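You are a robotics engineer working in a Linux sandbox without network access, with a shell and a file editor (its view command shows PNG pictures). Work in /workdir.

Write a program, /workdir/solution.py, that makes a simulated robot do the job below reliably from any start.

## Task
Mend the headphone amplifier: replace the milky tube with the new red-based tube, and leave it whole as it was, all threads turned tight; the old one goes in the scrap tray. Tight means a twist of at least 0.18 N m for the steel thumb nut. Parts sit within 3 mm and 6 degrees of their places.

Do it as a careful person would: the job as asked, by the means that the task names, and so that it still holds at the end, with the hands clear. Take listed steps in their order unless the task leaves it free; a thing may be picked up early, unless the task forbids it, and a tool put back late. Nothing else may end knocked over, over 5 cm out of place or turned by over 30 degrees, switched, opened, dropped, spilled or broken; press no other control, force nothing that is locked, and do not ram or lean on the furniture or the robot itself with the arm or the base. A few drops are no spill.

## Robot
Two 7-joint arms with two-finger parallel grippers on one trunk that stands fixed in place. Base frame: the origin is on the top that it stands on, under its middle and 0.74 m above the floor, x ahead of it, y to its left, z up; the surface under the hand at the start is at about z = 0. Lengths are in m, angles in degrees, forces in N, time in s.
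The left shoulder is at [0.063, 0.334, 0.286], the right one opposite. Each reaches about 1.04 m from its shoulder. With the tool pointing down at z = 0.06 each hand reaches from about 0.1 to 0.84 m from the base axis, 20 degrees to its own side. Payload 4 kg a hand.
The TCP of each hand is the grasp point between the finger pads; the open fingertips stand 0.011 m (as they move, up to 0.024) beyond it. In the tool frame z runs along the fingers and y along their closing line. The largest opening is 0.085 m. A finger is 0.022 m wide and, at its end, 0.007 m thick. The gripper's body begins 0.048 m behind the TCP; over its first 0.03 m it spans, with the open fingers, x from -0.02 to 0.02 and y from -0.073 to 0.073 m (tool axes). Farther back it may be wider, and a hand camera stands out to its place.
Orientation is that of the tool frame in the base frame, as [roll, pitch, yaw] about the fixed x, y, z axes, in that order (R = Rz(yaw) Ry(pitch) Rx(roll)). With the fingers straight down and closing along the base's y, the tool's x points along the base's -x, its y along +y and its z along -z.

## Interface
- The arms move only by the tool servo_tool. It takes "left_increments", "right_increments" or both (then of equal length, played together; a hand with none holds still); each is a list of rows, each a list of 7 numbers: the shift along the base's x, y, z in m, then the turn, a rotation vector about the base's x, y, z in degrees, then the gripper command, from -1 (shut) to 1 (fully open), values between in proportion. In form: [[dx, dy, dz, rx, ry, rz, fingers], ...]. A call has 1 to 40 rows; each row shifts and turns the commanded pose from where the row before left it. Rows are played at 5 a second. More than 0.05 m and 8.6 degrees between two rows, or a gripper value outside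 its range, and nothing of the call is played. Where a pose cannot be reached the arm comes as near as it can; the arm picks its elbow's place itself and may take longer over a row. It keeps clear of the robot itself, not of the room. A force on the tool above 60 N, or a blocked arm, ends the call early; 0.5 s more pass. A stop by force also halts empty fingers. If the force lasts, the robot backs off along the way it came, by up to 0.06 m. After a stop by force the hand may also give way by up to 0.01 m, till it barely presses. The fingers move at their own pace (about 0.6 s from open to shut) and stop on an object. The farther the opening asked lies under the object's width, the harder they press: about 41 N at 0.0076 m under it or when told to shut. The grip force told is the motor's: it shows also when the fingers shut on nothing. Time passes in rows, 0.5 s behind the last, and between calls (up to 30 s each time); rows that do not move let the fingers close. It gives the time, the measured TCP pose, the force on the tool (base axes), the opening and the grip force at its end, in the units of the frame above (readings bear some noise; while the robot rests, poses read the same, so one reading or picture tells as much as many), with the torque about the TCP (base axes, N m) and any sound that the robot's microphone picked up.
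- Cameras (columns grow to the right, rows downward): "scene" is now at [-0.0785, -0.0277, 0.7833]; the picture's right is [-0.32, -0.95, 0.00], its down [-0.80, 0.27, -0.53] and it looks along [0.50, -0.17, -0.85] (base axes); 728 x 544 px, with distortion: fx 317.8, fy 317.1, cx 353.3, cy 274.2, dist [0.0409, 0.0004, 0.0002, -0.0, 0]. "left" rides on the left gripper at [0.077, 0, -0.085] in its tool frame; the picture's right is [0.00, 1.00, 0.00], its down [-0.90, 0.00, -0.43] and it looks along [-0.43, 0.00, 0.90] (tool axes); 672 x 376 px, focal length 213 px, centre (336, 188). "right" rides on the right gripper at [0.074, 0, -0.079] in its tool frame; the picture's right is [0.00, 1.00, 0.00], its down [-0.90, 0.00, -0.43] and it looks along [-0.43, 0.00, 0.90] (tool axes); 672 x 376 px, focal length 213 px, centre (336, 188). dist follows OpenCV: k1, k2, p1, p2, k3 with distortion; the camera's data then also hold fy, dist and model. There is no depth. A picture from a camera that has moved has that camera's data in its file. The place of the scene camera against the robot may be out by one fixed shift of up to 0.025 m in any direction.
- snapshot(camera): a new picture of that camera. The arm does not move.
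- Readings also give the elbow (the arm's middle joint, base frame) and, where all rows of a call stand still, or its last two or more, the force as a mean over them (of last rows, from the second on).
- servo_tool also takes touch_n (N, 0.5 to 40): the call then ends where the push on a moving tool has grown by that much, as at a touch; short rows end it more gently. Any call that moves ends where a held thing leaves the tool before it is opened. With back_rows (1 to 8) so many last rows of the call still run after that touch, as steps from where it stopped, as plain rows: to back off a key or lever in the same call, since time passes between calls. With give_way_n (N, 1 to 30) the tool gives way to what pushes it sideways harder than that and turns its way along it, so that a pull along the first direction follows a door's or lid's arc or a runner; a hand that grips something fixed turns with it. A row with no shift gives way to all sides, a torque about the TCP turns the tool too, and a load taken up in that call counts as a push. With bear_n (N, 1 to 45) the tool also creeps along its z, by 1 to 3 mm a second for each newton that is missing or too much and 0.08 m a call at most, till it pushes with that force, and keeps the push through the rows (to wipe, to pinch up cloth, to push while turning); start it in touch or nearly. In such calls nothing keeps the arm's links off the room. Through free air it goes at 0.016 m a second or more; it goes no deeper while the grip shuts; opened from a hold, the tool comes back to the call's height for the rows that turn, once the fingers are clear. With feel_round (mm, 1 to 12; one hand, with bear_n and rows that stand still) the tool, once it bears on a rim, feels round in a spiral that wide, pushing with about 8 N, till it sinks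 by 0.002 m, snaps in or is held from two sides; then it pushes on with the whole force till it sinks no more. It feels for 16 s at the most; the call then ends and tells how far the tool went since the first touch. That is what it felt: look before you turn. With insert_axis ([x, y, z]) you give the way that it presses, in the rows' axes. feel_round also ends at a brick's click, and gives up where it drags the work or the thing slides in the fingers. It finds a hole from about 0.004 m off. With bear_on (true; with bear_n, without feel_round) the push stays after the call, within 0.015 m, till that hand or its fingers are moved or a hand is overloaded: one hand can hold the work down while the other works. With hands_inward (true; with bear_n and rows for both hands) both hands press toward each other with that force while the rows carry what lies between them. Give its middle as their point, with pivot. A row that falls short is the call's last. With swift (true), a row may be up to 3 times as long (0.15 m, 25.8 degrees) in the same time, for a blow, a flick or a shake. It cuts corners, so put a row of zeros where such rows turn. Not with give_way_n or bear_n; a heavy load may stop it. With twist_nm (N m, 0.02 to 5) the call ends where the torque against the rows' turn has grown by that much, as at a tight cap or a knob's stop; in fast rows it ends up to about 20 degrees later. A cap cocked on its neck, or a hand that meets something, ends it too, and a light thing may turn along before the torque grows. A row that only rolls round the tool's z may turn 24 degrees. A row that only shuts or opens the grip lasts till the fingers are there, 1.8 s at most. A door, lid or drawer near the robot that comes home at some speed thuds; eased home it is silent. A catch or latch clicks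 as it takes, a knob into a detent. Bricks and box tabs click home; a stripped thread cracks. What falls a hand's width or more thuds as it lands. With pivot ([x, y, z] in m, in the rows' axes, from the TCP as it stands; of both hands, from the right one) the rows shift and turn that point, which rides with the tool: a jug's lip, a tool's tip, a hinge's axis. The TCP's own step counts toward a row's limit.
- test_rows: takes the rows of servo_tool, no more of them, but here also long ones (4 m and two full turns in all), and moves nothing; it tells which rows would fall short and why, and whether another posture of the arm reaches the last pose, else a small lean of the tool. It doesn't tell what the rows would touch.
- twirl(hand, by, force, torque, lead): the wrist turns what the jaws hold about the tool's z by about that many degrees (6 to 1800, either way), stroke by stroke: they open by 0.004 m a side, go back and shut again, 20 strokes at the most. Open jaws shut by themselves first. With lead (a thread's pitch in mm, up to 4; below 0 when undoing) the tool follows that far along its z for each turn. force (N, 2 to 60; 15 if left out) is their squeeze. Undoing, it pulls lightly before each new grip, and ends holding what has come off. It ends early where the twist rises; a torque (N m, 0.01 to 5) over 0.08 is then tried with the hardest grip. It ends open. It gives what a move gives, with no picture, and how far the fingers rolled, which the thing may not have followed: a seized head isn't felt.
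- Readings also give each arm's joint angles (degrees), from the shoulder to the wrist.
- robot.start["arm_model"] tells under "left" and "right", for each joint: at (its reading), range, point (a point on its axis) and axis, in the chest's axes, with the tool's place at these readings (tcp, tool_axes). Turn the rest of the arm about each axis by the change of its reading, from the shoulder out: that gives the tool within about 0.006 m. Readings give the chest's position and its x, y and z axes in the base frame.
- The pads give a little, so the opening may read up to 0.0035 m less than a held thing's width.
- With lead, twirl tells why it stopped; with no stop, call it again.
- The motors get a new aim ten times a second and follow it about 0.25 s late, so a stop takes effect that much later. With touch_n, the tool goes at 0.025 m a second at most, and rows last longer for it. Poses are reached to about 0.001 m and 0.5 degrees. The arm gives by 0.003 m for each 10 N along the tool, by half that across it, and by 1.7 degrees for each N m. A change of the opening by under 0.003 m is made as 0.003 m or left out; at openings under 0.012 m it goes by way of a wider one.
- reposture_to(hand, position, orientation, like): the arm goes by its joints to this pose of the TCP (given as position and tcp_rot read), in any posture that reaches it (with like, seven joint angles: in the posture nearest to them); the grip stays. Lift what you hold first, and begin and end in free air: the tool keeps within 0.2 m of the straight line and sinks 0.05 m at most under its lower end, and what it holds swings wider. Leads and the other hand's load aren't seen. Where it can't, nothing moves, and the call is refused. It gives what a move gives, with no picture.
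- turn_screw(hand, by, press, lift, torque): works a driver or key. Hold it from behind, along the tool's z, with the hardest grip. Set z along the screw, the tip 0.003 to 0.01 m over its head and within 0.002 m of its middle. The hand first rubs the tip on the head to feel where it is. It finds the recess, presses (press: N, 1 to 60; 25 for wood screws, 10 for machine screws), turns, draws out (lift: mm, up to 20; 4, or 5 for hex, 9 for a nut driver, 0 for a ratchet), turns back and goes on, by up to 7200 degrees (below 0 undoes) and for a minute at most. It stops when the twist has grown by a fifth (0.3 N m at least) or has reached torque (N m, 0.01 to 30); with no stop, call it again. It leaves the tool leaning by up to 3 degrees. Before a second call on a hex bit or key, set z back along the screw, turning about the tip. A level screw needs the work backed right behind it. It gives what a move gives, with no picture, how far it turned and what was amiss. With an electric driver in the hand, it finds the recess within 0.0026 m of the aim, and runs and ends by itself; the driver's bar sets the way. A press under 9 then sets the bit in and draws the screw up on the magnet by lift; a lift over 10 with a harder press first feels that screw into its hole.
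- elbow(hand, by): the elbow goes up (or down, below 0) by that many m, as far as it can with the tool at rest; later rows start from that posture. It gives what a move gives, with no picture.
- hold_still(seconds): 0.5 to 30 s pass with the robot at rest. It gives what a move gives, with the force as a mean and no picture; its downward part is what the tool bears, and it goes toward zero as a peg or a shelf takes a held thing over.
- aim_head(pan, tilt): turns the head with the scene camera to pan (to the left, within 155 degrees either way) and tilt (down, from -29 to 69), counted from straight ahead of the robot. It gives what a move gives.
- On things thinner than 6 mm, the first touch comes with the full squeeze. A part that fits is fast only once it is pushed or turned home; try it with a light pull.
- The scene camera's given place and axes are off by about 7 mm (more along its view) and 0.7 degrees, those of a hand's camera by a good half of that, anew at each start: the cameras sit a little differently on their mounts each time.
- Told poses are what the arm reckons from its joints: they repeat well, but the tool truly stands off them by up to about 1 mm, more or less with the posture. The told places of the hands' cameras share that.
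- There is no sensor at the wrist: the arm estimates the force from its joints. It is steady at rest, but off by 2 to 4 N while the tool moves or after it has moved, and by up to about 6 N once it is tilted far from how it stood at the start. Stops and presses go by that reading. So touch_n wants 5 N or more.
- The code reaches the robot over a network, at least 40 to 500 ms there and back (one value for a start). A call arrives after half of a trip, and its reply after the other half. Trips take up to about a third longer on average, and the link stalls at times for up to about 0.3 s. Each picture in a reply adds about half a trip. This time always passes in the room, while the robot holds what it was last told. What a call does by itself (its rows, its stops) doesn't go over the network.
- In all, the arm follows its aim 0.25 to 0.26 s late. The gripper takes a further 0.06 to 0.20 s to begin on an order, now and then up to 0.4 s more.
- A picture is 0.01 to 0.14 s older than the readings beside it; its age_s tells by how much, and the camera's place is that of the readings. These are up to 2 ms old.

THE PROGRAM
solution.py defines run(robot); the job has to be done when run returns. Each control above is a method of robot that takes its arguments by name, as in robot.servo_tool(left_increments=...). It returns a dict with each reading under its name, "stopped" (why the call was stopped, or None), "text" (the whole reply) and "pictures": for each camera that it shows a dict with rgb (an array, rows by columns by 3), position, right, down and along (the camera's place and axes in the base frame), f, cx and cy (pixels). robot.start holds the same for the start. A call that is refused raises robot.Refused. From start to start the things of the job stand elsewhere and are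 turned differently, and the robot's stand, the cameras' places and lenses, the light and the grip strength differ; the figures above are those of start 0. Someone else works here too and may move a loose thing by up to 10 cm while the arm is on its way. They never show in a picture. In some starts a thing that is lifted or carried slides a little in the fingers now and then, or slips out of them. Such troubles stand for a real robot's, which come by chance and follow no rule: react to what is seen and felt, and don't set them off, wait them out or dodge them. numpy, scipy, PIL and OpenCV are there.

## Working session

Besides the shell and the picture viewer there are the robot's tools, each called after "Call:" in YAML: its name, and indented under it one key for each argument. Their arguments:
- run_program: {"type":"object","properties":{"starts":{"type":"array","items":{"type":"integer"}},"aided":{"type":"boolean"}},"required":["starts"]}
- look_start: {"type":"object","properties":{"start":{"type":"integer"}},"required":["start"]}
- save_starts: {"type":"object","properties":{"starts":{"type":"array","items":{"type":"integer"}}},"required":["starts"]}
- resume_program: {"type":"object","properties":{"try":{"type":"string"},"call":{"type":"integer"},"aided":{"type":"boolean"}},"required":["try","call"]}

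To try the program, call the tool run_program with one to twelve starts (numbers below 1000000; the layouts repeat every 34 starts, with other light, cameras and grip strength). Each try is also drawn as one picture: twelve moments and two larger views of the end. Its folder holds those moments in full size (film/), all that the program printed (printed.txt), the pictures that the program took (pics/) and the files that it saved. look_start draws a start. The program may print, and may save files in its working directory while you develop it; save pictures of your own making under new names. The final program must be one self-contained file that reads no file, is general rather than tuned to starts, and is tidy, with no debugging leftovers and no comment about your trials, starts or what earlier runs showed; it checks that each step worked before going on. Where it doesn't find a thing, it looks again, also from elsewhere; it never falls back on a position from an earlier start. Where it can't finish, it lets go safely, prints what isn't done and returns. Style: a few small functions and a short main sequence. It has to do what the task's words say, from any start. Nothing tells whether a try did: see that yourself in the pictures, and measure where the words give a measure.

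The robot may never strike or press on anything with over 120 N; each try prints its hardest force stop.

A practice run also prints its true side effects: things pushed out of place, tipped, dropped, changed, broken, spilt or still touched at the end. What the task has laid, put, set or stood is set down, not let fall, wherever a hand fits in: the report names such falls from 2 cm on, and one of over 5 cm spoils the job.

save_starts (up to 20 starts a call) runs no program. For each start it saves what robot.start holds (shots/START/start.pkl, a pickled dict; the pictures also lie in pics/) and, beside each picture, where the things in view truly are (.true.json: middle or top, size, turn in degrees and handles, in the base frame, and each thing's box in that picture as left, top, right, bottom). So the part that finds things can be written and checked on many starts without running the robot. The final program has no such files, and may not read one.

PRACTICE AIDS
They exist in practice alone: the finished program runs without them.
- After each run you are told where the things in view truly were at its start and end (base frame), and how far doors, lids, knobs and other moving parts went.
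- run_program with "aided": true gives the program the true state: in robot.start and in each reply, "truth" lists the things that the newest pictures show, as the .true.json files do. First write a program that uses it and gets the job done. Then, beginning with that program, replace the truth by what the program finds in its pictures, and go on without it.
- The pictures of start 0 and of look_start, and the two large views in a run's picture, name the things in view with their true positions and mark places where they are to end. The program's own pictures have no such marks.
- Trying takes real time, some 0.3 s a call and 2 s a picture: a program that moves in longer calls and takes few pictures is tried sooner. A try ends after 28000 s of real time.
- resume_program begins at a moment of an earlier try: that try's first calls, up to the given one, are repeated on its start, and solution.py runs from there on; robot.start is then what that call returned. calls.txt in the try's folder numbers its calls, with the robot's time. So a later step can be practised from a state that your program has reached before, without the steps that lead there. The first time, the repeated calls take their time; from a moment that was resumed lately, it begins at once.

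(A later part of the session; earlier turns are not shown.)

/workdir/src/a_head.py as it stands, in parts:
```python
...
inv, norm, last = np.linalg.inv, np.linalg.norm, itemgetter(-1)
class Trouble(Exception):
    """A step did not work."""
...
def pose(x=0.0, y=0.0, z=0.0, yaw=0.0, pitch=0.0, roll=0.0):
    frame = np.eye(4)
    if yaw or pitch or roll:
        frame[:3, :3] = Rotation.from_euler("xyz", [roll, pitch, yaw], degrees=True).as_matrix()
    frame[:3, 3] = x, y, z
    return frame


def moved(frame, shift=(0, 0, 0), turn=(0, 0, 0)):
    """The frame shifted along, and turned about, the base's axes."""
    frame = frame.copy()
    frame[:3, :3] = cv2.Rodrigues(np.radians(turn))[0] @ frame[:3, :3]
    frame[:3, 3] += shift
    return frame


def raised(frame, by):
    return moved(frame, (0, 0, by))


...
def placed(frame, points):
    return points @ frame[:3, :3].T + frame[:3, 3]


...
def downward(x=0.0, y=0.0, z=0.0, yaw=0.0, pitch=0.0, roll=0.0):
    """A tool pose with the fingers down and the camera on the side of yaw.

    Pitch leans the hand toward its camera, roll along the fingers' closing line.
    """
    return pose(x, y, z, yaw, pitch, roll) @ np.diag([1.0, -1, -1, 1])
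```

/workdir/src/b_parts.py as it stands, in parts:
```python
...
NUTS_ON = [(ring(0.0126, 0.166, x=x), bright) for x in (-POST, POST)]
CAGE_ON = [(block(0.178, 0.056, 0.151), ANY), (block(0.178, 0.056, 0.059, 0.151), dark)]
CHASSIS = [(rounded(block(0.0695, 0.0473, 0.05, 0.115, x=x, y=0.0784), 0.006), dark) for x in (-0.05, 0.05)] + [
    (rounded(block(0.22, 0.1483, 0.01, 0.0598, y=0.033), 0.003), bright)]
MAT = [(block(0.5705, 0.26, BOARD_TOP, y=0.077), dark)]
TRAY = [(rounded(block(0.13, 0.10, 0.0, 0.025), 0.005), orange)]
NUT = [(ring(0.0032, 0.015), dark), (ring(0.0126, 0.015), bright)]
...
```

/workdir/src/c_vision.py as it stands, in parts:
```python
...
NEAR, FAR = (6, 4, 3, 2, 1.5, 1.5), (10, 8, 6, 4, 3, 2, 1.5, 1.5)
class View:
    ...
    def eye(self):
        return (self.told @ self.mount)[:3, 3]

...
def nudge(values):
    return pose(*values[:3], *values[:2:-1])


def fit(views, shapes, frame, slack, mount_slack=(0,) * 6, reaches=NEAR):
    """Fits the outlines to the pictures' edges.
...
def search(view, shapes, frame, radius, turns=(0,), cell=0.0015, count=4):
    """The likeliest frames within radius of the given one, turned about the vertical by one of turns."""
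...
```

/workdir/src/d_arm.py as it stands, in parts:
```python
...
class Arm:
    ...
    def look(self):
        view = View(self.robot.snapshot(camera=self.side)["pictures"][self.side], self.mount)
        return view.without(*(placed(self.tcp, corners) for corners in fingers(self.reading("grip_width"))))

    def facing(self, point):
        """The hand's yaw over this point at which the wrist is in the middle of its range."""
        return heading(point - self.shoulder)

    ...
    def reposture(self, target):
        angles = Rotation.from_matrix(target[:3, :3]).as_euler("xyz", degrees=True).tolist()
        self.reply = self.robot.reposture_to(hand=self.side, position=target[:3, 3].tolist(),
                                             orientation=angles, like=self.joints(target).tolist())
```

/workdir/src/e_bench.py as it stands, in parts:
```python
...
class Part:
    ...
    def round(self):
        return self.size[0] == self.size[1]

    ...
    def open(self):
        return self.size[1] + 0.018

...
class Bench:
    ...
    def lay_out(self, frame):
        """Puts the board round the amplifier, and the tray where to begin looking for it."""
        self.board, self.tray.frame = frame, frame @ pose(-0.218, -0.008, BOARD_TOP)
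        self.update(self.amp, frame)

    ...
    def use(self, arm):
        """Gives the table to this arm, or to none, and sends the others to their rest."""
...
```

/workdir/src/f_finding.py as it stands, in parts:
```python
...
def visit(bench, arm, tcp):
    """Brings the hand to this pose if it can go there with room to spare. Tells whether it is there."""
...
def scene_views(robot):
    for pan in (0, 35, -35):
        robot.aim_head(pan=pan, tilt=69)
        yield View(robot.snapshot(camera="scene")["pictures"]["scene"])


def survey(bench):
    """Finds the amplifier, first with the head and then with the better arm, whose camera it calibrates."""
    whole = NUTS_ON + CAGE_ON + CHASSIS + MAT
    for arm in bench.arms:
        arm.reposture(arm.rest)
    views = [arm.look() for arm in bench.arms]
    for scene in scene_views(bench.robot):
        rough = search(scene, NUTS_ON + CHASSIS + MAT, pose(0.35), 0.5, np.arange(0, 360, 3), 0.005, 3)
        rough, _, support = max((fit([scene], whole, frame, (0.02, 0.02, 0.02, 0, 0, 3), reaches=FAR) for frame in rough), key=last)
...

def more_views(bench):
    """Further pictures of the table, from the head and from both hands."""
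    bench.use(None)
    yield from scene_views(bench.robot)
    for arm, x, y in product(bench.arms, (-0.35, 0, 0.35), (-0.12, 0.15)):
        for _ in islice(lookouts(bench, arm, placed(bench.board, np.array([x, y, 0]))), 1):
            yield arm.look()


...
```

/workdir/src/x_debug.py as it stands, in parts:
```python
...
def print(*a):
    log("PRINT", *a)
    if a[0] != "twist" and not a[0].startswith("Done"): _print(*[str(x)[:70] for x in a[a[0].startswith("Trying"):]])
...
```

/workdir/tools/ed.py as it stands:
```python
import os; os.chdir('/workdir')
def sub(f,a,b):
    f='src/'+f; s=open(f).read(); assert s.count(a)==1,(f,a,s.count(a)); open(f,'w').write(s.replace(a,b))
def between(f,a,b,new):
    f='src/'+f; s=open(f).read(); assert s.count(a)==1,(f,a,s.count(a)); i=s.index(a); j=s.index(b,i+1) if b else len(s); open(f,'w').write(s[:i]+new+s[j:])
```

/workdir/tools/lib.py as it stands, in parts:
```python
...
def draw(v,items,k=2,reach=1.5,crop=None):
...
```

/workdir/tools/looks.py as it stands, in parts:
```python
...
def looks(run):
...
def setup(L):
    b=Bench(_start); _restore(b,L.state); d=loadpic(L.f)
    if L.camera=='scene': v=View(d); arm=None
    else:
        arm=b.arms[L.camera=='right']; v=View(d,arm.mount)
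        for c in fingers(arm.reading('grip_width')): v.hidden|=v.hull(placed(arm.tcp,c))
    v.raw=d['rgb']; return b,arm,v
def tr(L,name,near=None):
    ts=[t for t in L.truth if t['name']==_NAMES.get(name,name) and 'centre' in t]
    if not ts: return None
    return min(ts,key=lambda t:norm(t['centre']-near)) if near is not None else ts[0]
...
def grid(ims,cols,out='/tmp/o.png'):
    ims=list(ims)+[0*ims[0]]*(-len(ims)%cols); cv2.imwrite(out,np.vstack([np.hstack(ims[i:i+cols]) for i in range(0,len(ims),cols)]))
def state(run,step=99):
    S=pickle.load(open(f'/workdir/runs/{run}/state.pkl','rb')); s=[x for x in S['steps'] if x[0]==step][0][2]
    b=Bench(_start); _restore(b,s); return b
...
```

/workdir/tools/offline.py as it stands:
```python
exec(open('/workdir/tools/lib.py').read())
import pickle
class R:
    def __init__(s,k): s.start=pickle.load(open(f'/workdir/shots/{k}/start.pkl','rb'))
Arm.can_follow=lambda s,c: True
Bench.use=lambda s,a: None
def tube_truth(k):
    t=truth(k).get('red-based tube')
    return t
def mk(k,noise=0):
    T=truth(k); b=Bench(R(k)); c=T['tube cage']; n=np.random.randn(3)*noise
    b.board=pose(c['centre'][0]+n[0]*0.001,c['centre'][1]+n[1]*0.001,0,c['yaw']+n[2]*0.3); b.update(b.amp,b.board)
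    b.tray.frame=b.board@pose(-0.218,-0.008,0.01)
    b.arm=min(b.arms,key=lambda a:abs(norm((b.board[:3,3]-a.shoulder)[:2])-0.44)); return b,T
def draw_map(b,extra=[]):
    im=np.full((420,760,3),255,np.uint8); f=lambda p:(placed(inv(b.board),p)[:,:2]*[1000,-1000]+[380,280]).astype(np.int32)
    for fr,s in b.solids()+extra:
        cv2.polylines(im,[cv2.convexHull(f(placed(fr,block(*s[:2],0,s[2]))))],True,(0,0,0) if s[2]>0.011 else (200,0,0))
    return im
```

```bash
cd /workdir && echo == 68; grep -B8 -A16 "slipped" runs/051_start68/log.txt | cut -c1-190; echo == 71; sed -n '/STEP 3/,$p' runs/051_start71/log.txt | cut -c1-190 | head -60; echo == 67; grep -B8 -A8 "fell short" runs/051_start67/log.txt | cut -c1-260
```

```text
== 68
[644] STEP 15 transfer left thumb nut
[644]   plan right left thumb nut in_its_seat 0.85 plain -73.0 -1.0 151.0 / 0 0 0 hold 0.0 0.0 26.0 / 180 0 180 
[649]      #59 standing left thumb nut sup 0.85 -171.2 99.4 10.0 / 0 0 0 err [ 1.2 -0.2 -0.5] 
[651]      #60 standing left thumb nut sup 0.82 -170.7 99.6 10.0 / 0 0 0 err [ 0.7  0.  -0.5] 
[657]   took 0.0251 26.5 q [  7.  34.   8. 123. -10.  24. -36.] F [-1.6  2.1 -1.5]
[657]      #61 held left thumb nut d -0.1 -0.2 26.3 / 180 -0 -180 err [ 0.6  0.2 -0.5] tilt 1 w 0.0251
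[661]    slide servo_tool left thumb nut [ -15.  -11. -105.] tilt 90 z 0.128
[661]    ! servo_tool ['stopped in row 5 (right hand): the held thing left the tool; the commanded pose is now the measured one'] [0.4158, -0.3209, 0.147] [0.0, 3.3, -3.6] 0.0164
[661] PRINT Trying again: the left thumb nut slipped out of the fingers
[661]      #62 standing left thumb nut sup 0.23 -66.8 100.8 115.0 / 0 0 -0 err [-59.3  84.1  99.5] tilt 90 
[664]      #63 standing left thumb nut sup 0.29 -168.3 117.5 10.0 / 0 0 -0 err [ 0.3  0.1 -5.5] tilt 90 
[664]   plan right left thumb nut in_its_seat 0.85 plain -73.0 -1.0 151.0 / 0 0 0 hold 0.0 0.0 26.0 / 180 0 180 
[668]      #64 standing left thumb nut sup 0.14 -168.3 117.0 10.0 / 0 0 0 err [ 0.6  0.5 -5.5] tilt 90 
[668] PRINT Trying again: the left thumb nut is not where it was
[668]      #65 standing left thumb nut sup 0.14 -168.5 114.5 10.0 / 0 0 0 err [ 2.5  2.1 -5.5] tilt 90 
[672]      #66 standing left thumb nut sup 0.29 -168.3 117.4 10.0 / 0 0 0 err [ 0.3  0.2 -5.5] tilt 90 
[672]   plan right left thumb nut in_its_seat 0.85 plain -73.0 -1.0 151.0 / 0 0 0 hold 0.0 0.0 26.0 / 180 0 180 
[675]      #67 standing left thumb nut sup 0.17 -168.7 114.0 10.0 / 0 0 0 err [ 3.   2.3 -5.5] tilt 90 
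[675] PRINT Trying again: the left thumb nut is not where it was
[675]      #68 standing left thumb nut sup 0.13 -168.2 116.1 10.0 / 0 0 0 err [ 1.2  1.2 -5.5] tilt 90 
[679]      #69 standing left thumb nut sup 0.31 -168.3 118.0 10.0 / 0 0 0 err [-0.1 -0.2 -5.5] tilt 90 
[679]   plan right left thumb nut in_its_seat 0.85 plain -73.0 -1.0 151.0 / 0 0 0 hold 0.0 0.0 26.0 / 180 0 180 
[683]      #70 standing left thumb nut sup 0.14 -168.9 114.3 10.0 / 0 0 0 err [ 2.9  2.  -5.5] tilt 90 
[683] PRINT Trying again: the left thumb nut is not where it was
[683]      #71 standing left thumb nut sup 0.14 -170.2 116.8 10.0 / 0 0 0 err [ 2.1 -0.7 -5.5] tilt 90 
== 71
[53] STEP 3 transfer new tube
[53]   plan left new tube on_the_mat 0.85 plain None 
[53]   plan right new tube on_the_mat 0.85 plain None 
[53]   plan left new tube laid_on_the_mat 0.97 roomy -175.2 134.6 24.0 / -134 90 0 hold -16.6 1.1 34.7 / -0 72 -4 cpu 8.7
[69]      #9 tube 0.58 44.9 -103.9 14.5 / -177 89 -21 err [-0.1 10.9 -0.2] tilt 92
[69] PRINT Trying again: the new tube is not where it was
[69]      #10 tube 0.58 44.8 -104.1 14.5 / -179 89 -23 err [ 0.4 10.7 -0.2] tilt 92
[69]      #10 tube 0.58 44.9 -103.8 14.5 / -177 89 -21 err [ 0.  10.9 -0.2] tilt 92
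[75]      #11 tube 0.52 59.1 -114.6 14.6 / -180 89 -26 err [-9.1 -4.1 -0.1] tilt 92
[75]   plan left new tube on_the_mat 0.85 plain None 
[75]   plan right new tube on_the_mat 0.85 plain None 
[75]   plan left new tube laid_on_the_mat 0.97 roomy -200.5 124.5 24.0 / -89 90 0 hold -17.3 0.1 31.1 / -1 -81 -179 cpu 13.2
[94]      #12 tube 0.57 64.4 -105.8 14.6 / 177 89 -31 err [ 0.9 -9.8 -0.1] tilt 92
[101]   took 0.0293 41.7 q [ 107.   47.   26.   97.  -20.   48. -137.] F [0.2 0.2 1.1]
[103]    slide servo_tool new tube [4. 8. 0.] tilt 92 z 0.039
[112]    slide servo_tool new tube [ 9. -1.  0.] tilt 91 z 0.24
[120]    push True from -200.8 124.5 113.4 / 99 90 -172 to -200.0 124.6 23.9 / -114 90 -25 F [0.1 0.1 0.4]
[120]   let go new tube -200.0 124.6 23.9 / -114 90 -25 F [0.1 0.1 0.4] w 0.0293
[123]      #13 tube 0.56 -196.0 126.2 24.5 / -178 89 -91 err [-7.6 -3.8 -0.2] tilt 92
[123]      #13 tube 0.56 -195.8 126.3 24.6 / -179 89 -91 err [-7.5 -3.7 -0.1] tilt 92
[127]      #14 tube 0.53 -202.9 125.2 24.6 / 178 89 -93 err [-8.7  4.  -0.1] tilt 92
[127]      #14 tube 0.54 -204.2 125.5 24.6 / 178 89 -96 err [-8.5  3.3 -0.1] tilt 92
[127]   plan left new tube on_the_mat 0.85 plain -95.0 160.0 10.0 / 0 0 -60 hold -12.0 0.0 59.4 / 180 -42 0 cpu 8.7
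[140]      #15 tube 0.32 -199.7 119.5 24.7 / -177 89 -94 err [-14.5  -2.9  -0. ] tilt 92
[140]      #15 tube 0.32 -195.5 119.0 24.6 / 179 89 -91 err [-14.8  -2.7  -0.1] tilt 92
[148]   took 0.0264 43.8 q [ 35.  65.  22.  76. -29.  94.  -0.] F [0.1 1.  0.4]
[150]    slide servo_tool new tube [ 9. -1.  0.] tilt 92 z 0.049
[158]    slide servo_tool new tube [-1. -0. 10.] tilt 1 z 0.233
[166]    push True from -95.4 159.8 100.1 / 0 -0 -60 to -94.5 161.5 -0.1 / 0 0 -60 F [0.3 0.8 2.4]
[166]   let go new tube -94.5 161.5 -0.1 / 0 0 -60 F [0.3 0.8 2.4] w 0.0264
[173]      #17 tube 0.54 -98.0 151.2 10.0 / 0 0 89 err [-9.7  3.6 -0.5]
[173]   plan left cage on_the_mat 0 plain 115.0 160.0 10.0 / 0 0 -0 hold 0.0 0.0 86.0 / 180 0 0 
[173] STEP 4 transfer left thumb nut
[173]   plan left left thumb nut on_the_mat 0.85 plain -230.0 175.0 10.0 / 0 0 -0 hold 0.0 0.0 26.0 / 180 0 0 cpu 1.0
[178]      #18 standing amplifier sup 0.72 -0.8 3.8 0.0 / 0 0 0 err [-2.8  8.8 -0.5] yaw 0.9 
[182]      #19 standing amplifier sup 0.77 -0.9 3.6 0.0 / 0 0 -0 err [-3.   8.9 -0.5] yaw 0.8 
[187]   took 0.0259 43.9 q [ 72.  17.   2. 112.  -1.  50.  19.] F [7.1 0.5 1.9]
[201]    slide servo_tool left thumb nut [-1. -0. -3.] tilt 0 z 0.162
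[270]    free? False 0.1838 [  3.1  -2.8 -10.1]
[279]    free? True 0.1878 [-0.1  0.  -0.7]
[295]    push True from -229.8 171.0 99.5 / -0 -0 -0 to -229.0 171.5 10.6 / -0 -0 0 F [ 0.5 -0.6  1.7]
[295]   let go left thumb nut -229.8 175.2 10.6 / -0 -0 0 F [ 0.5 -0.6  1.7] w 0.0252
[298]      #20 standing left thumb nut sup 0.86 -238.0 171.3 10.0 / 0 0 0 err [-3.5  8.9 -0.5] 
[298] STEP 5 transfer right thumb nut
[298]   plan left right thumb nut on_the_mat 0.85 plain 160.0 -5.0 10.0 / 0 0 -0 hold 0.0 0.0 26.0 / 180 0 0 
[305]      #21 standing amplifier sup 0.73 -8.5 -3.1 0.0 / 0 0 -1 err [-4.8  9.  -0.5] yaw 1.1 cpu 3.6
[305] PRINT Trying again: the right thumb nut is not where it was
[305]      #22 standing amplifier sup 0.73 -8.6 -3.0 0.0 / 0 0 -1 err [-4.7  9.1 -0.5] yaw 1.1 
[305]   plan left right thumb nut on_the_mat 0.85 plain 160.0 -20.0 10.0 / 0 0 -0 hold 0.0 0.0 26.0 / -180 0 120 
[315]      #23 standing amplifier sup 0.87 8.5 -4.6 0.0 / 0 0 -1 err [-6.  -8.  -0.5] yaw 1.1 cpu 3.7
[315] PRINT Trying again: the right thumb nut is not where it was
[315]      #24 standing amplifier sup 0.87 8.6 -4.6 0.0 / 0 0 -1 err [-6.  -8.1 -0.5] yaw 1.1 
[315]   plan left right thumb nut on_the_mat 0.85 plain 175.0 -5.0 10.0 / 0 0 -0 hold 0.0 0.0 26.0 / 180 0 0 
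[326]      #25 standing amplifier sup 0.74 -9.0 -3.2 0.0 / 0 0 -1 err [-4.9  9.5 -0.5] yaw 1.0 cpu 3.6
[326] PRINT Trying again: the right thumb nut is not where it was
[326]      #26 standing amplifier sup 0.74 -9.1 -3.2 0.0 / 0 0 -1 err [-4.9  9.5 -0.5] yaw 1.0 
[326]   plan left right thumb nut on_the_mat 0.85 plain 160.0 -20.0 10.0 / 0 0 -0 hold 0.0 0.0 26.0 / -180 0 120 
[335]      #27 standing amplifier sup 0.86 8.7 -4.5 0.0 / 0 0 -1 err [-5.9 -8.2 -0.5] yaw 1.1 cpu 3.7
[335] PRINT Trying again: the right thumb nut is not where it was
[335]      #28 standing amplifier sup 0.86 8.6 -4.6 0.0 / 0 0 -1 err [-6.  -8.1 -0.5] yaw 1.1 
== 67
[373]    free? False 0.1825 [  0.5  -5.8 -11.6]
[382]    free? True 0.1889 [-0.6 -1.1 -2.9]
[398]    push True from 176.0 -5.3 99.9 / -0 0 -0 to 175.1 -5.3 10.3 / 0 0 -0 F [0.1 0.8 2.6]
[398]   let go right thumb nut 174.7 -5.2 10.3 / 0 0 -0 F [0.1 0.8 2.6] w 0.0253
[401]      #19 standing right thumb nut sup 0.85 175.3 -4.8 10.0 / 0 0 -0 err [ 0.4 -0.1 -0.5] 
[401] STEP 6 transfer cage
[401]   plan left cage on_the_mat 0.85 plain 115.0 160.0 10.0 / 0 0 -0 hold 0.0 0.0 86.0 / 180 0 0 
[403]    ! servo_tool ['left hand out of reach, approached as far as the arm can: row 3 (row 3: the arm would meet the other arm; short by 0.004 m and 0.0 degrees)'] [0.1766, -0.2749, 0.2162] [0.5, -0.2, -0.7] 0.0745
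[403] PRINT Trying again: the left arm fell short
[403]      #20 standing amplifier sup 0.58 -2.8 -0.1 0.0 / 0 0 -0 err [ 1.   1.7 -0.5] yaw -0.6 
[403]   plan left cage on_the_mat 0.85 plain 115.0 160.0 10.0 / 0 0 -0 hold 0.0 0.0 86.0 / 180 0 0 
[407]      #21 standing amplifier sup 0.82 -0.5 -1.4 0.0 / 0 0 -0 err [-0.3 -0.6 -0.5] yaw -0.6 
[410]      #22 standing amplifier sup 0.82 -0.3 -1.4 0.0 / 0 0 -0 err [-0.3 -0.8 -0.5] yaw -0.6 
[416]   took 0.056 35.5 q [ 74.  29.  -1. 100.   0.  51.  16.] F [-1.   0.1 -0.5]
[430]    push True from 114.6 161.6 100.6 / 0 0 -0 to 114.7 161.6 10.1 / -0 -0 1 F [ 1.   0.1 -1.5]
[430]   let go cage 115.3 159.6 10.1 / -0 -0 0 F [ 1.   0.1 -1.5] w 0.056
[434]      #23 standing cage sup 0.53 114.4 160.2 10.0 / 0 0 0 err [-0.3 -0.   0. ] yaw 0.2 cpu 1.7
```

```bash
cd /workdir && sed -n '1,/STEP 3/p' runs/051_start71/log.txt | cut -c1-220; grep -h "survey [0-9]" runs/04[6-9]_*/log.txt runs/05*/log.txt | cut -c1-120 | awk '{print $3, $11,$12,$13,$15,$16,$17,$18}' | sort | column -c 200; ls runs/051_start71/pics | head -12
```

```text
[0] STEP 1 survey
[48] survey 4 176.5 -92.5 0.0 / 0 0 -89 0.9 3.6 -4.7 / 0 0 -1 0.55
[48] STEP 2 find_new_tube
[48]      #7 tube 0.59 48.8 -111.6 14.6 / -179 89 -21 err [-8.7  7.3 -0.2] tilt 92
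[53]      #8 tube 0.54 58.6 -115.0 14.8 / -175 89 -22 err [-9.3 -3.7  0. ] tilt 92
[53]      #8 tube 0.54 58.8 -115.4 14.6 / -179 89 -26 err [-9.3 -4.1 -0.1] tilt 92
[53] STEP 3 transfer new tube
000_left.json
000_left.png
000_right.json
000_right.png
000_scene.json
000_scene.png
005_left.json
005_left.png
006_right.json
006_right.png
008_scene.json
008_scene.pngbash: column: command not found
```

```bash
cd /workdir && grep -H "survey [0-9]" runs/04[6-9]_*/log.txt runs/05*/log.txt | sed 's#runs/##; s#/log.txt:##' | awk '{printf "%s n%s [%s %s %s | %s %s %s] %s\n", $1,$3, $11,$12,$13,$15,$16,$17,$18}' | sed 's/_start/_/; s/\[[0-9]*\] n/ n/' | paste - - ; cat > /tmp/t11.py <<'E'
exec(open('/workdir/tools/looks.py').read())
Ls=looks('051_start71'); ims=[]
b=state('051_start71',2); whole=NUTS_ON+CAGE_ON+CHASSIS+MAT
for L in Ls[3:7]:
    _,arm,v=setup(L); v.mount=b.arm.mount; print(L.camera,L.f)
    ims.append(draw(v,[(whole,b.board)],k=1))
grid(ims,2)
E
python3 /tmp/t11.py
```

```text
046_24 n4 [0.9 -0.1 -2.9 | 0 0 -0] 0.85	046_29 n4 [2.6 2.6 5.7 | -0 0 0] 0.84
046_34 n4 [-2.0 0.1 -4.1 | -0 0 0] 0.84	046_35 n4 [-1.3 0.4 5.6 | 0 -0 0] 0.84
046_36 n4 [0.2 -0.7 -4.7 | -0 0 -0] 0.86	046_37 n4 [-5.9 0.2 -4.9 | -0 -0 -0] 0.82
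046_38 n4 [-1.4 -2.6 -0.8 | -0 0 0] 0.81	046_39 n4 [0.9 -1.2 1.0 | 0 -0 -0] 0.83
046_40 n4 [-0.3 0.0 -7.6 | -0 -1 -0] 0.84	046_41 n4 [-4.1 -1.0 4.1 | -0 -0 0] 0.83
046_8 n4 [-1.5 0.1 2.7 | -0 -0 -0] 0.77	046_9 n4 [1.1 0.1 -3.8 | -0 -0 0] 0.82
047_29 n4 [2.4 2.9 5.6 | -0 0 0] 0.84	047_40 n4 [0.1 0.1 -7.4 | -0 -1 -0] 0.83
047_42 n4 [-0.2 -1.7 -3.1 | -0 0 0] 0.83	047_43 n4 [0.8 -0.9 0.9 | -0 -0 0] 0.84
047_44 n4 [-0.1 -1.6 0.3 | -1 0 0] 0.8	047_45 n4 [2.5 -1.3 -6.1 | -1 -0 0] 0.83
047_46 n4 [1.7 -2.2 2.2 | 0 -0 0] 0.85	047_47 n4 [-3.2 -1.3 -7.1 | -0 -0 -0] 0.82
047_48 n4 [-1.1 2.0 -13.5 | -0 0 -1] 0.83	047_49 n4 [0.2 0.1 -2.2 | -0 0 -0] 0.85
047_50 n4 [-0.9 0.5 -6.0 | -0 0 1] 0.84	047_51 n4 [-3.4 -2.4 2.2 | -0 0 0] 0.84
048_0 n4 [3.2 -0.9 -16.3 | -1 0 1] 0.8	048_1 n4 [-2.4 0.2 -2.1 | -0 -0 0] 0.81
048_10 n4 [-2.4 -1.3 7.5 | -0 0 -1] 0.85	048_11 n4 [-3.0 -0.8 -4.7 | -0 0 1] 0.85
048_12 n4 [4.0 0.2 -3.9 | -0 -0 0] 0.84	048_2 n4 [-2.3 -0.7 10.0 | -0 0 -0] 0.87
048_3 n4 [1.8 -5.1 0.6 | -0 -0 1] 0.84	048_4 n4 [1.4 -0.9 0.5 | 1 -0 -0] 0.8
049_42 n4 [0.1 -1.7 -3.1 | -0 0 0] 0.83	049_45 n4 [2.7 -1.5 -6.1 | -1 -0 0] 0.81
049_52 n4 [5.7 1.3 -2.6 | -0 -0 -0] 0.83	049_53 n4 [1.2 2.3 -6.0 | -0 -0 -0] 0.79
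049_54 n4 [2.1 -1.0 0.5 | -0 0 0] 0.84	049_55 n4 [-1.2 6.1 5.5 | -0 0 0] 0.82
049_56 n4 [-0.1 -1.7 5.4 | -0 -0 0] 0.84	049_57 n4 [-3.4 -0.3 -6.4 | -0 0 -0] 0.82
049_58 n4 [0.7 -0.2 1.3 | -0 -0 0] 0.83	049_59 n4 [0.5 -5.3 -3.4 | -1 0 -0] 0.78
049_60 n4 [0.1 -1.5 3.0 | -0 -0 0] 0.85	049_61 n4 [-2.1 -1.7 5.2 | 0 1 1] 0.81
050_53 n4 [1.5 2.2 -6.0 | -0 -0 -0] 0.79	050_58 n4 [0.6 -0.3 1.3 | -0 -0 0] 0.84
051_62 n4 [0.1 4.9 -8.5 | -0 0 0] 0.82	051_63 n4 [-0.8 -3.4 6.3 | -0 0 0] 0.82
051_64 n4 [-1.6 2.3 -0.1 | 0 0 0] 0.82	051_65 n4 [0.2 -2.7 5.0 | -1 -0 0] 0.82
051_66 n4 [-3.3 -0.4 4.0 | -0 -0 -0] 0.85	051_67 n4 [1.8 1.6 4.4 | -0 -0 1] 0.82
051_68 n4 [-0.6 -1.5 -3.6 | 0 -0 0] 0.83	051_69 n4 [-0.2 -2.6 -1.8 | -0 -0 0] 0.82
051_70 n4 [1.2 1.8 0.9 | 0 0 -0] 0.87	051_71 n4 [0.9 3.6 -4.7 | 0 0 -1] 0.55
051_72 n4 [-5.5 1.7 1.9 | -0 0 0] 0.83	051_73 n4 [-0.4 1.8 1.9 | -0 0 0] 0.84
left /workdir/runs/051_start71/pics/013_left.png
left /workdir/runs/051_start71/pics/017_left.png
left /workdir/runs/051_start71/pics/021_left.png
left /workdir/runs/051_start71/pics/024_left.png
```

View /tmp/o.png

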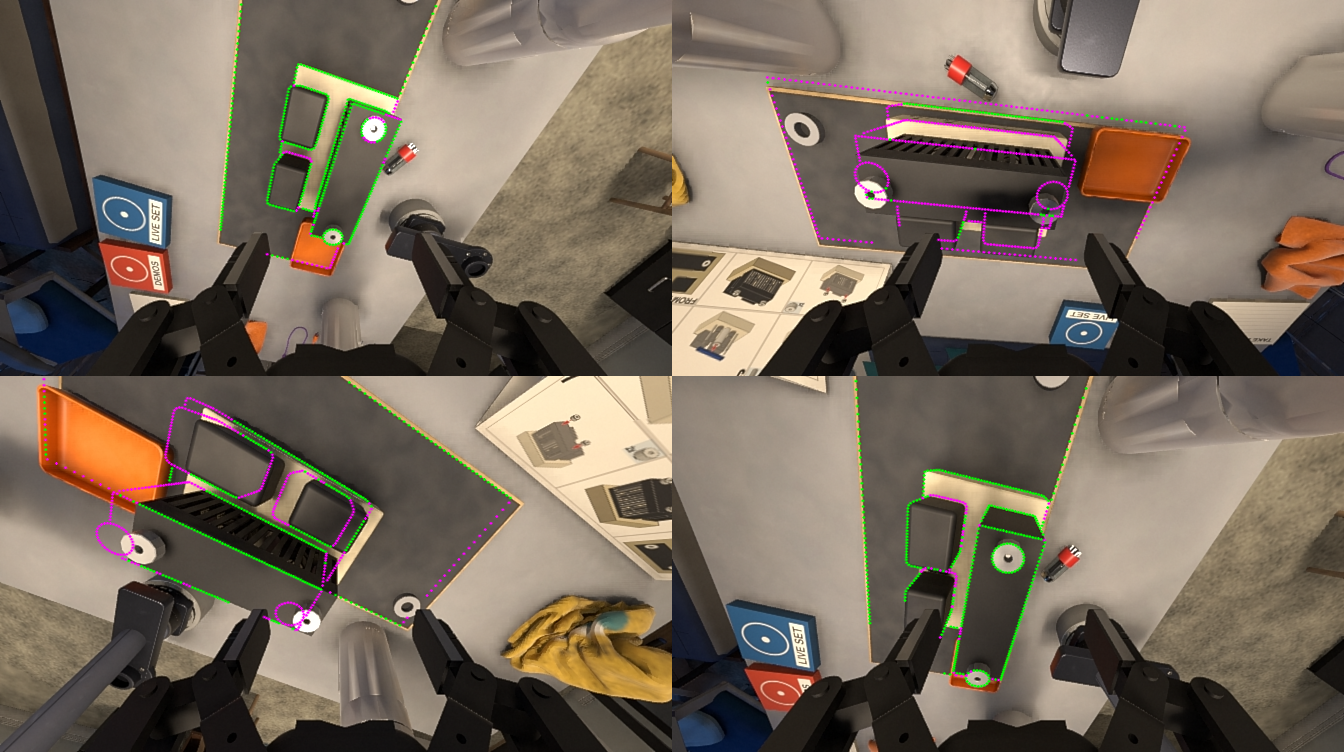

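```bash
cd /workdir && cat > /tmp/t12.py <<'E'
exec(open('/workdir/tools/looks.py').read())
from multiprocessing import Pool
whole=NUTS_ON+CAGE_ON+CHASSIS+MAT
SL=(0.01, 0.01, 0, 0, 0, 3), (0.004, 0.004, 0.008, 0.7, 0.7, 0.7)
def old(close,frame):
    frame=search(close[0], whole, frame, 0.06, np.arange(-4, 5), 0.002, 1)[0]
    f,m,s=fit(close,whole,frame,*SL,FAR); return f,m,s
def new(close,frame):
    frame=search(close[0], whole, frame, 0.06, np.arange(-4, 5), 0.002, 1)[0]
    seen=[search(v, whole, frame, 0.04, np.arange(-3, 4), 0.002, 1)[0][:2,3] for v in close]
    sol=np.linalg.lstsq(np.vstack([np.c_[np.eye(2),-v.told[:2,:2]] for v in close]),np.ravel(seen),rcond=None)[0]
    frame=frame.copy(); frame[:2,3]=sol[:2]; m0=pose(*sol[2:])
    for v in close: v.mount=m0
    f,m,s=fit(close,whole,frame,*SL,FAR)
    for v in close: v.mount=np.eye(4)
    return f,m0@m,s
def multi(close,frame):
    frame=search(close[0], whole, frame, 0.06, np.arange(-4, 5), 0.002, 1)[0]; best=None
    for x,y in product((0,-0.009,0.009),repeat=2):
        for v in close: v.mount=pose(x,y)
        f,m,s=fit(close,whole,moved(frame,close[0].told[:3,:2]@[x,y]*[1,1,0]),*SL,FAR)
        if best is None or s>best[2]: best=f,pose(x,y)@m,s
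        if s>0.72: break
    for v in close: v.mount=np.eye(4)
    return best
def one(a):
    run,k=a; rng=np.random.default_rng(hash(run)%1000+k); Ls=[L for L in looks(run) if 'survey' in L.where and L.camera!='scene'][2:]
    b=state(run,2); close=[]; d=nudge(rng.normal(size=6)*[0.005,0.005,0.008,0.8,0.8,0.8]) if k else np.eye(4)
    for L in Ls:
        _,_,v=setup(L); v.told=v.told@(b.arm.mount@d if k else np.eye(4)); v.mount=np.eye(4); close.append(v)
    c=tr(Ls[0],'cage'); out=[]
    frame=moved(b.board,(*rng.normal(size=2)*0.015,0),(0,0,rng.normal()*1.2))
    for fn in (old,new,multi):
        t=time.process_time(); f,m,s=fn(close,frame); out.append((round(float(s),2),round(float(norm(f[:2,3]-c['centre'][:2])*1000),1),round(time.process_time()-t,1)))
    return run,k,out
if __name__=='__main__':
    runs=[r.split('/')[-1] for r in sorted(glob.glob('/workdir/runs/051_start*')+glob.glob('/workdir/runs/049_start*'))]
    A=[('051_start71',0)]+[(r,k) for r in runs if r!='051_start71' for k in (1,2,3)]
    with Pool(2) as P: R=P.map(one,A)
    print(R[0])
    for i,n in enumerate(('old','new','multi')):
        X=np.array([r[2][i] for r in R]); print(n,'bad',(X[:,1]>2.5).sum(),'of',len(X),'sup good min',X[X[:,1]<=2.5,0].min(),'sup bad',np.sort(X[X[:,1]>2.5,0])[-5:],'err',np.percentile(X[:,1],[50,90]),'cpu',X[:,2].mean().round(1))
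E
time timeout 570 python3 /tmp/t12.py
```

```text
('051_start71', 0, [(0.55, 10.0, 1.7), (0.84, 0.6, 4.5), (0.84, 0.6, 2.6)])
old bad 13 of 70 sup good min 0.61 sup bad [0.55 0.56 0.57 0.58 0.59] err [0.7  9.72] cpu 1.6
new bad 0 of 70 sup good min 0.78 sup bad [] err [0.6 1.3] cpu 4.2
multi bad 0 of 70 sup good min 0.78 sup bad [] err [0.6 1.3] cpu 2.0
real	4m56.127s
user	8m21.859s
sys	0m53.963s
```

```bash
cd /workdir && python3 - <<'E'
exec(open('tools/ed.py').read())
sub('b_parts.py','''TRAY = [''','''WHOLE = NUTS_ON + CAGE_ON + CHASSIS + MAT
TRAY = [''')
between('f_finding.py','def survey(bench):','def more_views','''def close_views(bench, arm):
    """Pictures of the amplifier from above and from three sides. The first one improves its frame."""
    views = []
    for x, y, z, yaw in ((0, 0.02, 0.3, 0), (-0.04, 0, 0.23, -100), (0.08, 0.06, 0.23, 100), (0.06, 0, 0.23, 0)):
        point = placed(bench.board, np.array([x, y, z]))
        if visit(bench, arm, downward(*point, arm.facing(point) + yaw)):
            views.append(arm.look())
            if len(views) == 1:
                bench.lay_out(search(views[0], WHOLE, bench.board, 0.06, np.arange(-4, 5), 0.002, 1)[0])
    return views


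def calibration(views, frame, shift):
    """The amplifier's frame and the camera's mount that fit the pictures, starting from this shift of the camera, and how well."""
    for view in views:
        view.mount = pose(*shift)
    frame = moved(frame, views[0].told[:3, :2] @ shift * [1, 1, 0])
    frame, mount, support = fit(views, WHOLE, frame, (0.01, 0.01, 0, 0, 0, 3), (0.004, 0.004, 0.008, 0.7, 0.7, 0.7), FAR)
    return frame, pose(*shift) @ mount, support


def survey(bench):
    """Finds the amplifier, first with the head and then with the better arm, whose camera it calibrates. Returns the pictures."""
    for arm in bench.arms:
        arm.reposture(arm.rest)
    views = [arm.look() for arm in bench.arms]
    for scene in scene_views(bench.robot):
        rough = search(scene, NUTS_ON + CHASSIS + MAT, pose(0.35), 0.5, np.arange(0, 360, 3), 0.005, 3)
        rough, _, support = max((fit([scene], WHOLE, frame, (0.02, 0.02, 0.02, 0, 0, 3), reaches=FAR) for frame in rough), key=last)
        if support < 0.5:
            continue
        bench.lay_out(raised(rough, -rough[2, 3]))
        bench.arm = min(bench.arms, key=lambda arm: abs(norm(rough[:2, 3] - arm.shoulder[:2]) - 0.44))
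        close = close_views(bench, bench.arm)
        fits = [calibration(close, bench.board, shift) for shift in product((0, -0.009, 0.009), repeat=2) if len(close) > 1]
        frame, mount, support = max(fits, key=last, default=(None, None, 0))
        if support > 0.62:
            for camera in (bench.arm, *close):
                camera.mount = mount
            scene.told = frame @ inv(rough) @ scene.told
            bench.lay_out(frame)
            return close + [scene] + views
        bench.use(None)
    raise Trouble("the amplifier was not found")


''')
E
cp -r src old/src_051b
cat > /tmp/t13.py <<'E'
exec(open('/workdir/tools/looks.py').read())
from multiprocessing import Pool
def one(run):
    Ls=[L for L in looks(run) if 'survey' in L.where and L.camera!='scene'][2:]
    b=state(run,2); close=[setup(L)[2] for L in Ls]; c=tr(Ls[0],'cage')
    frame=search(close[0], WHOLE, b.board, 0.06, np.arange(-4, 5), 0.002, 1)[0]; t=time.process_time()
    fits=[calibration(close, frame, shift) for shift in product((0, -0.009, 0.009), repeat=2)]
    f,m,s=max(fits,key=last)
    return run,[round(float(x[2]),2) for x in fits],(m[:3,3]*1000).round(1),(b.arm.mount[:3,3]*1000).round(1),round(float(norm(f[:2,3]-c['centre'][:2])*1000),1),round(time.process_time()-t)
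if __name__=='__main__':
    with Pool(2) as P:
        for r in P.map(one,[f'051_start{k}' for k in (62,63,66,68,70,71,72,73)]): print(*r)
E
python3 /tmp/t13.py
```

```text
051_start62 [0.82, 0.4, 0.82, 0.54, 0.43, 0.82, 0.53, 0.47, 0.82] [ 0.2  4.9 -8.5] [ 0.1  4.9 -8.5] 0.3 8
051_start63 [0.82, 0.82, 0.82, 0.54, 0.42, 0.53, 0.82, 0.5, 0.55] [-0.7 -3.4  6.3] [-0.8 -3.4  6.3] 0.5 8
051_start66 [0.85, 0.53, 0.58, 0.85, 0.58, 0.85, 0.54, 0.54, 0.45] [-3.3 -0.4  4. ] [-3.3 -0.4  4. ] 0.5 9
051_start68 [0.83, 0.83, 0.78, 0.83, 0.83, 0.57, 0.56, 0.58, 0.46] [-0.6 -1.6 -3.6] [-0.6 -1.5 -3.6] 0.7 5
051_start70 [0.87, 0.57, 0.87, 0.54, 0.52, 0.43, 0.87, 0.59, 0.58] [1.2 1.8 0.9] [1.2 1.8 0.9] 0.3 5
051_start71 [0.83, 0.84, 0.52, 0.54, 0.84, 0.44, 0.4, 0.53, 0.5] [-2.6 -4.4 -8.7] [ 0.9  3.6 -4.7] 0.6 6
051_start72 [0.83, 0.77, 0.83, 0.83, 0.47, 0.83, 0.55, 0.5, 0.56] [-5.5  1.7  1.9] [-5.5  1.7  1.9] 0.9 8
051_start73 [0.84, 0.57, 0.84, 0.84, 0.55, 0.56, 0.53, 0.54, 0.56] [-0.4  1.7  1.9] [-0.4  1.8  1.9] 1.3 5
```

```bash
cd /workdir && for f in b_parts d_arm f_finding g_handling; do diff -u old/src_047/$f.py old/src_tumbled/$f.py | patch -F3 src/$f.py; done; cp old/src_tumbled/e_bench.py src/e_bench.py; rm -f src/*.orig; ls src; cat src/*.rej 2>/dev/null; sed -n 1,100p src/f_finding.py
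```

```text
a_head.py
b_parts.py
c_vision.py
d_arm.py
e_bench.py
f_finding.py
g_handling.py
h_main.py
x_collect.py
x_debug.py


# ---------------------------------------------------------------- finding things

SEEN = 0.25


def masked(bench, view, part, frame):
    """The view without what stands higher than the part would at this frame."""
    if part is bench.amp:
        return view.without(*(other.box() for other in bench.parts[1:] if other.frame is not None and not other.seated))
    top = part.balls(frame)[:, 2].max()
    return view.without(*(placed(other, block(*size[:2], max(top - other[2, 3], 0), size[2]))
                          for other, size in bench.things(part) if other[2, 3] + size[2] > top + 0.004))


def standing(bench, view, part, radius):
    """The upright frame near the part's last one that fits the picture best, and how well it does."""
    shapes, slack = bench.shapes(part), (0.004, 0.004, 0, 0, 0, 0 if part.round else 3)

    def grounded(frame):
        level = part.frame[2, 3] if part.seat is None else bench.floor(frame[:3, 3], part)
        return pose(*frame[:2, 3], level, heading(frame[:3, 0]))

    def fitted(frame):
        return fit([masked(bench, view, part, frame)], shapes, frame, slack)[::2]

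    found = [fitted(grounded(part.frame))]
    turns = (0,) if part.round else np.arange(-90, 90, 3) if part.seat is not None else np.arange(-42, 43, 3)
    levels = {part.frame[2, 3]} if part.seat is None else {BOARD_TOP, 0.06, 0.115, round(part.seat[2, 3], 2)}
    for level in levels if radius and found[0][1] < 0.55 else []:
        start = pose(*part.frame[:2, 3], level, heading(part.frame[:3, 0]))
        rough = search(masked(bench, view, part, start), shapes, start, radius, turns)
        found += [fitted(frame) for frame in map(grounded, rough) if abs(frame[2, 3] - level) < 0.015
                  and (part is bench.amp or gap(part.balls(raised(frame, 0.002), [1]), bench.things(part)) > -0.008)]
    return max(found, key=lambda item: item[1] + 0.08 * (item is found[0]))


def resting(bench, base, yaw):
    """The frame of a tube that lies with its base's middle over this point, perhaps across the board's edge."""
    along = np.arange(-0.017, 0.05, 0.002)
    radii = np.select([along < -0.0095, along < 0.0095], [0.009, 0.014], 0.013)
    least = bench.floor(placed(pose(*base, yaw), along[:, None] * [1, 0, 0])) + radii
    slope = min(np.arange(-0.3, 0.3, 0.02), key=lambda slope: (least - slope * (along - 0.016)).max())
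    return pose(*base[:2], (least - slope * along).max(), yaw, 90 - np.degrees(slope)) @ pose(z=-0.0185)


def refit_tube(bench, view, tube, frame):
    """The frame near this one, standing or lying like it, that fits the picture best, and how well it does."""
    if frame[2, 2] > 0.8:
        frame = pose(*frame[:2, 3], bench.floor(frame[:3, 3]))
        return fit([masked(bench, view, tube, frame)], TUBE, frame, (0.004, 0.004, 0, 0, 0, 0))[::2]
    frame = resting(bench, placed(frame, np.array([0, 0, 0.0185])), heading(frame[:3, 2]))
    return fit([masked(bench, view, tube, frame)], LYING_TUBE, frame, (0, 0.004, 0.004, 6, 0, 0))[::2]


def tubes(bench, view, tube, centre, radius):
    """The frames of the red-based tubes in the picture, each with how well it fits."""
    for x, y, length, width in ((0, -0.056, 0.58, 0.005), (0, 0.21, 0.58, 0.005), (-0.288, 0.077, 0.005, 0.27), (0.288, 0.077, 0.005, 0.27)):
        view.busy |= view.hull(placed(bench.board, block(length, width, 0, BOARD_TOP, x=x, y=y)))
    for patch in red_patches(view, centre, radius, 0.019):
        ray = patch + (view.eye - patch) * np.arange(0.12, -0.01, -0.001)[:, None] / (view.eye[2] - patch[2])
        patch = ray[np.argmax(ray[:, 2] < bench.floor(ray) + 0.0155)]
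        matches = {yaw: tube_match(view, patch, yaw, 90) for yaw in range(0, 360, 5)}
        yaw = max(matches, key=lambda yaw: matches[yaw][1] + 0.25 * matches[yaw][2])
        lying, support = refit_tube(bench, view, tube, resting(bench, matches[yaw][0], yaw))
        yield max((lying, min(support, matches[yaw][2])), refit_tube(bench, view, tube, pose(*tube_match(view, patch, 0, 0)[0])), key=last)


def locate(bench, arm, part, radius=0.13):
    """Looks for the part round its last place, not minding its twin or the grey ring. Returns whether it was seen.

    The frame of a round part is set square to the board, so that the fingers fit between it and a wall.
    """
    part = bench.amp if part.seated else part
    view = arm.look().without(placed(bench.board, ring(0.022, BOARD_TOP, 0.022) + [*GREY_RING, 0]),
                              *(twin.box() for twin in bench.parts if twin.shapes is part.shapes and twin is not part))
    if part.shapes is TUBE:
        found = [refit_tube(bench, view, part, part.frame), *tubes(bench, view, part, part.frame[:3, 3], radius)]
    else:
        found = [standing(bench, view, part, radius)]
    frame, support = max(found, key=last)
    if part.round and frame[2, 2] > 0.8:
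        frame[:3, :3] = max(bench.board @ part.turns, key=lambda square: square[:3, 0] @ frame[:3, 0])[:3, :3]
    if support > SEEN:
        bench.update(part, frame)
    return support > SEEN


def visit(bench, arm, tcp):
    """Brings the hand to this pose if it can go there with room to spare. Tells whether it is there."""
    with suppress(Trouble, bench.robot.Refused):
        corners = bench.route(arm, arm.tcp if arm is bench.busy else bench.ready(arm), tcp)
        if corners and bench.room(arm, tcp, WIDEST, bench.body) > 0.008:
            bench.use(arm)
            if arm.can_follow(corners):
                bench.travel(arm, tcp)
                return True
    return False
bash: patch: command not found
bash: patch: command not found
bash: patch: command not found
bash: patch: command not found
```

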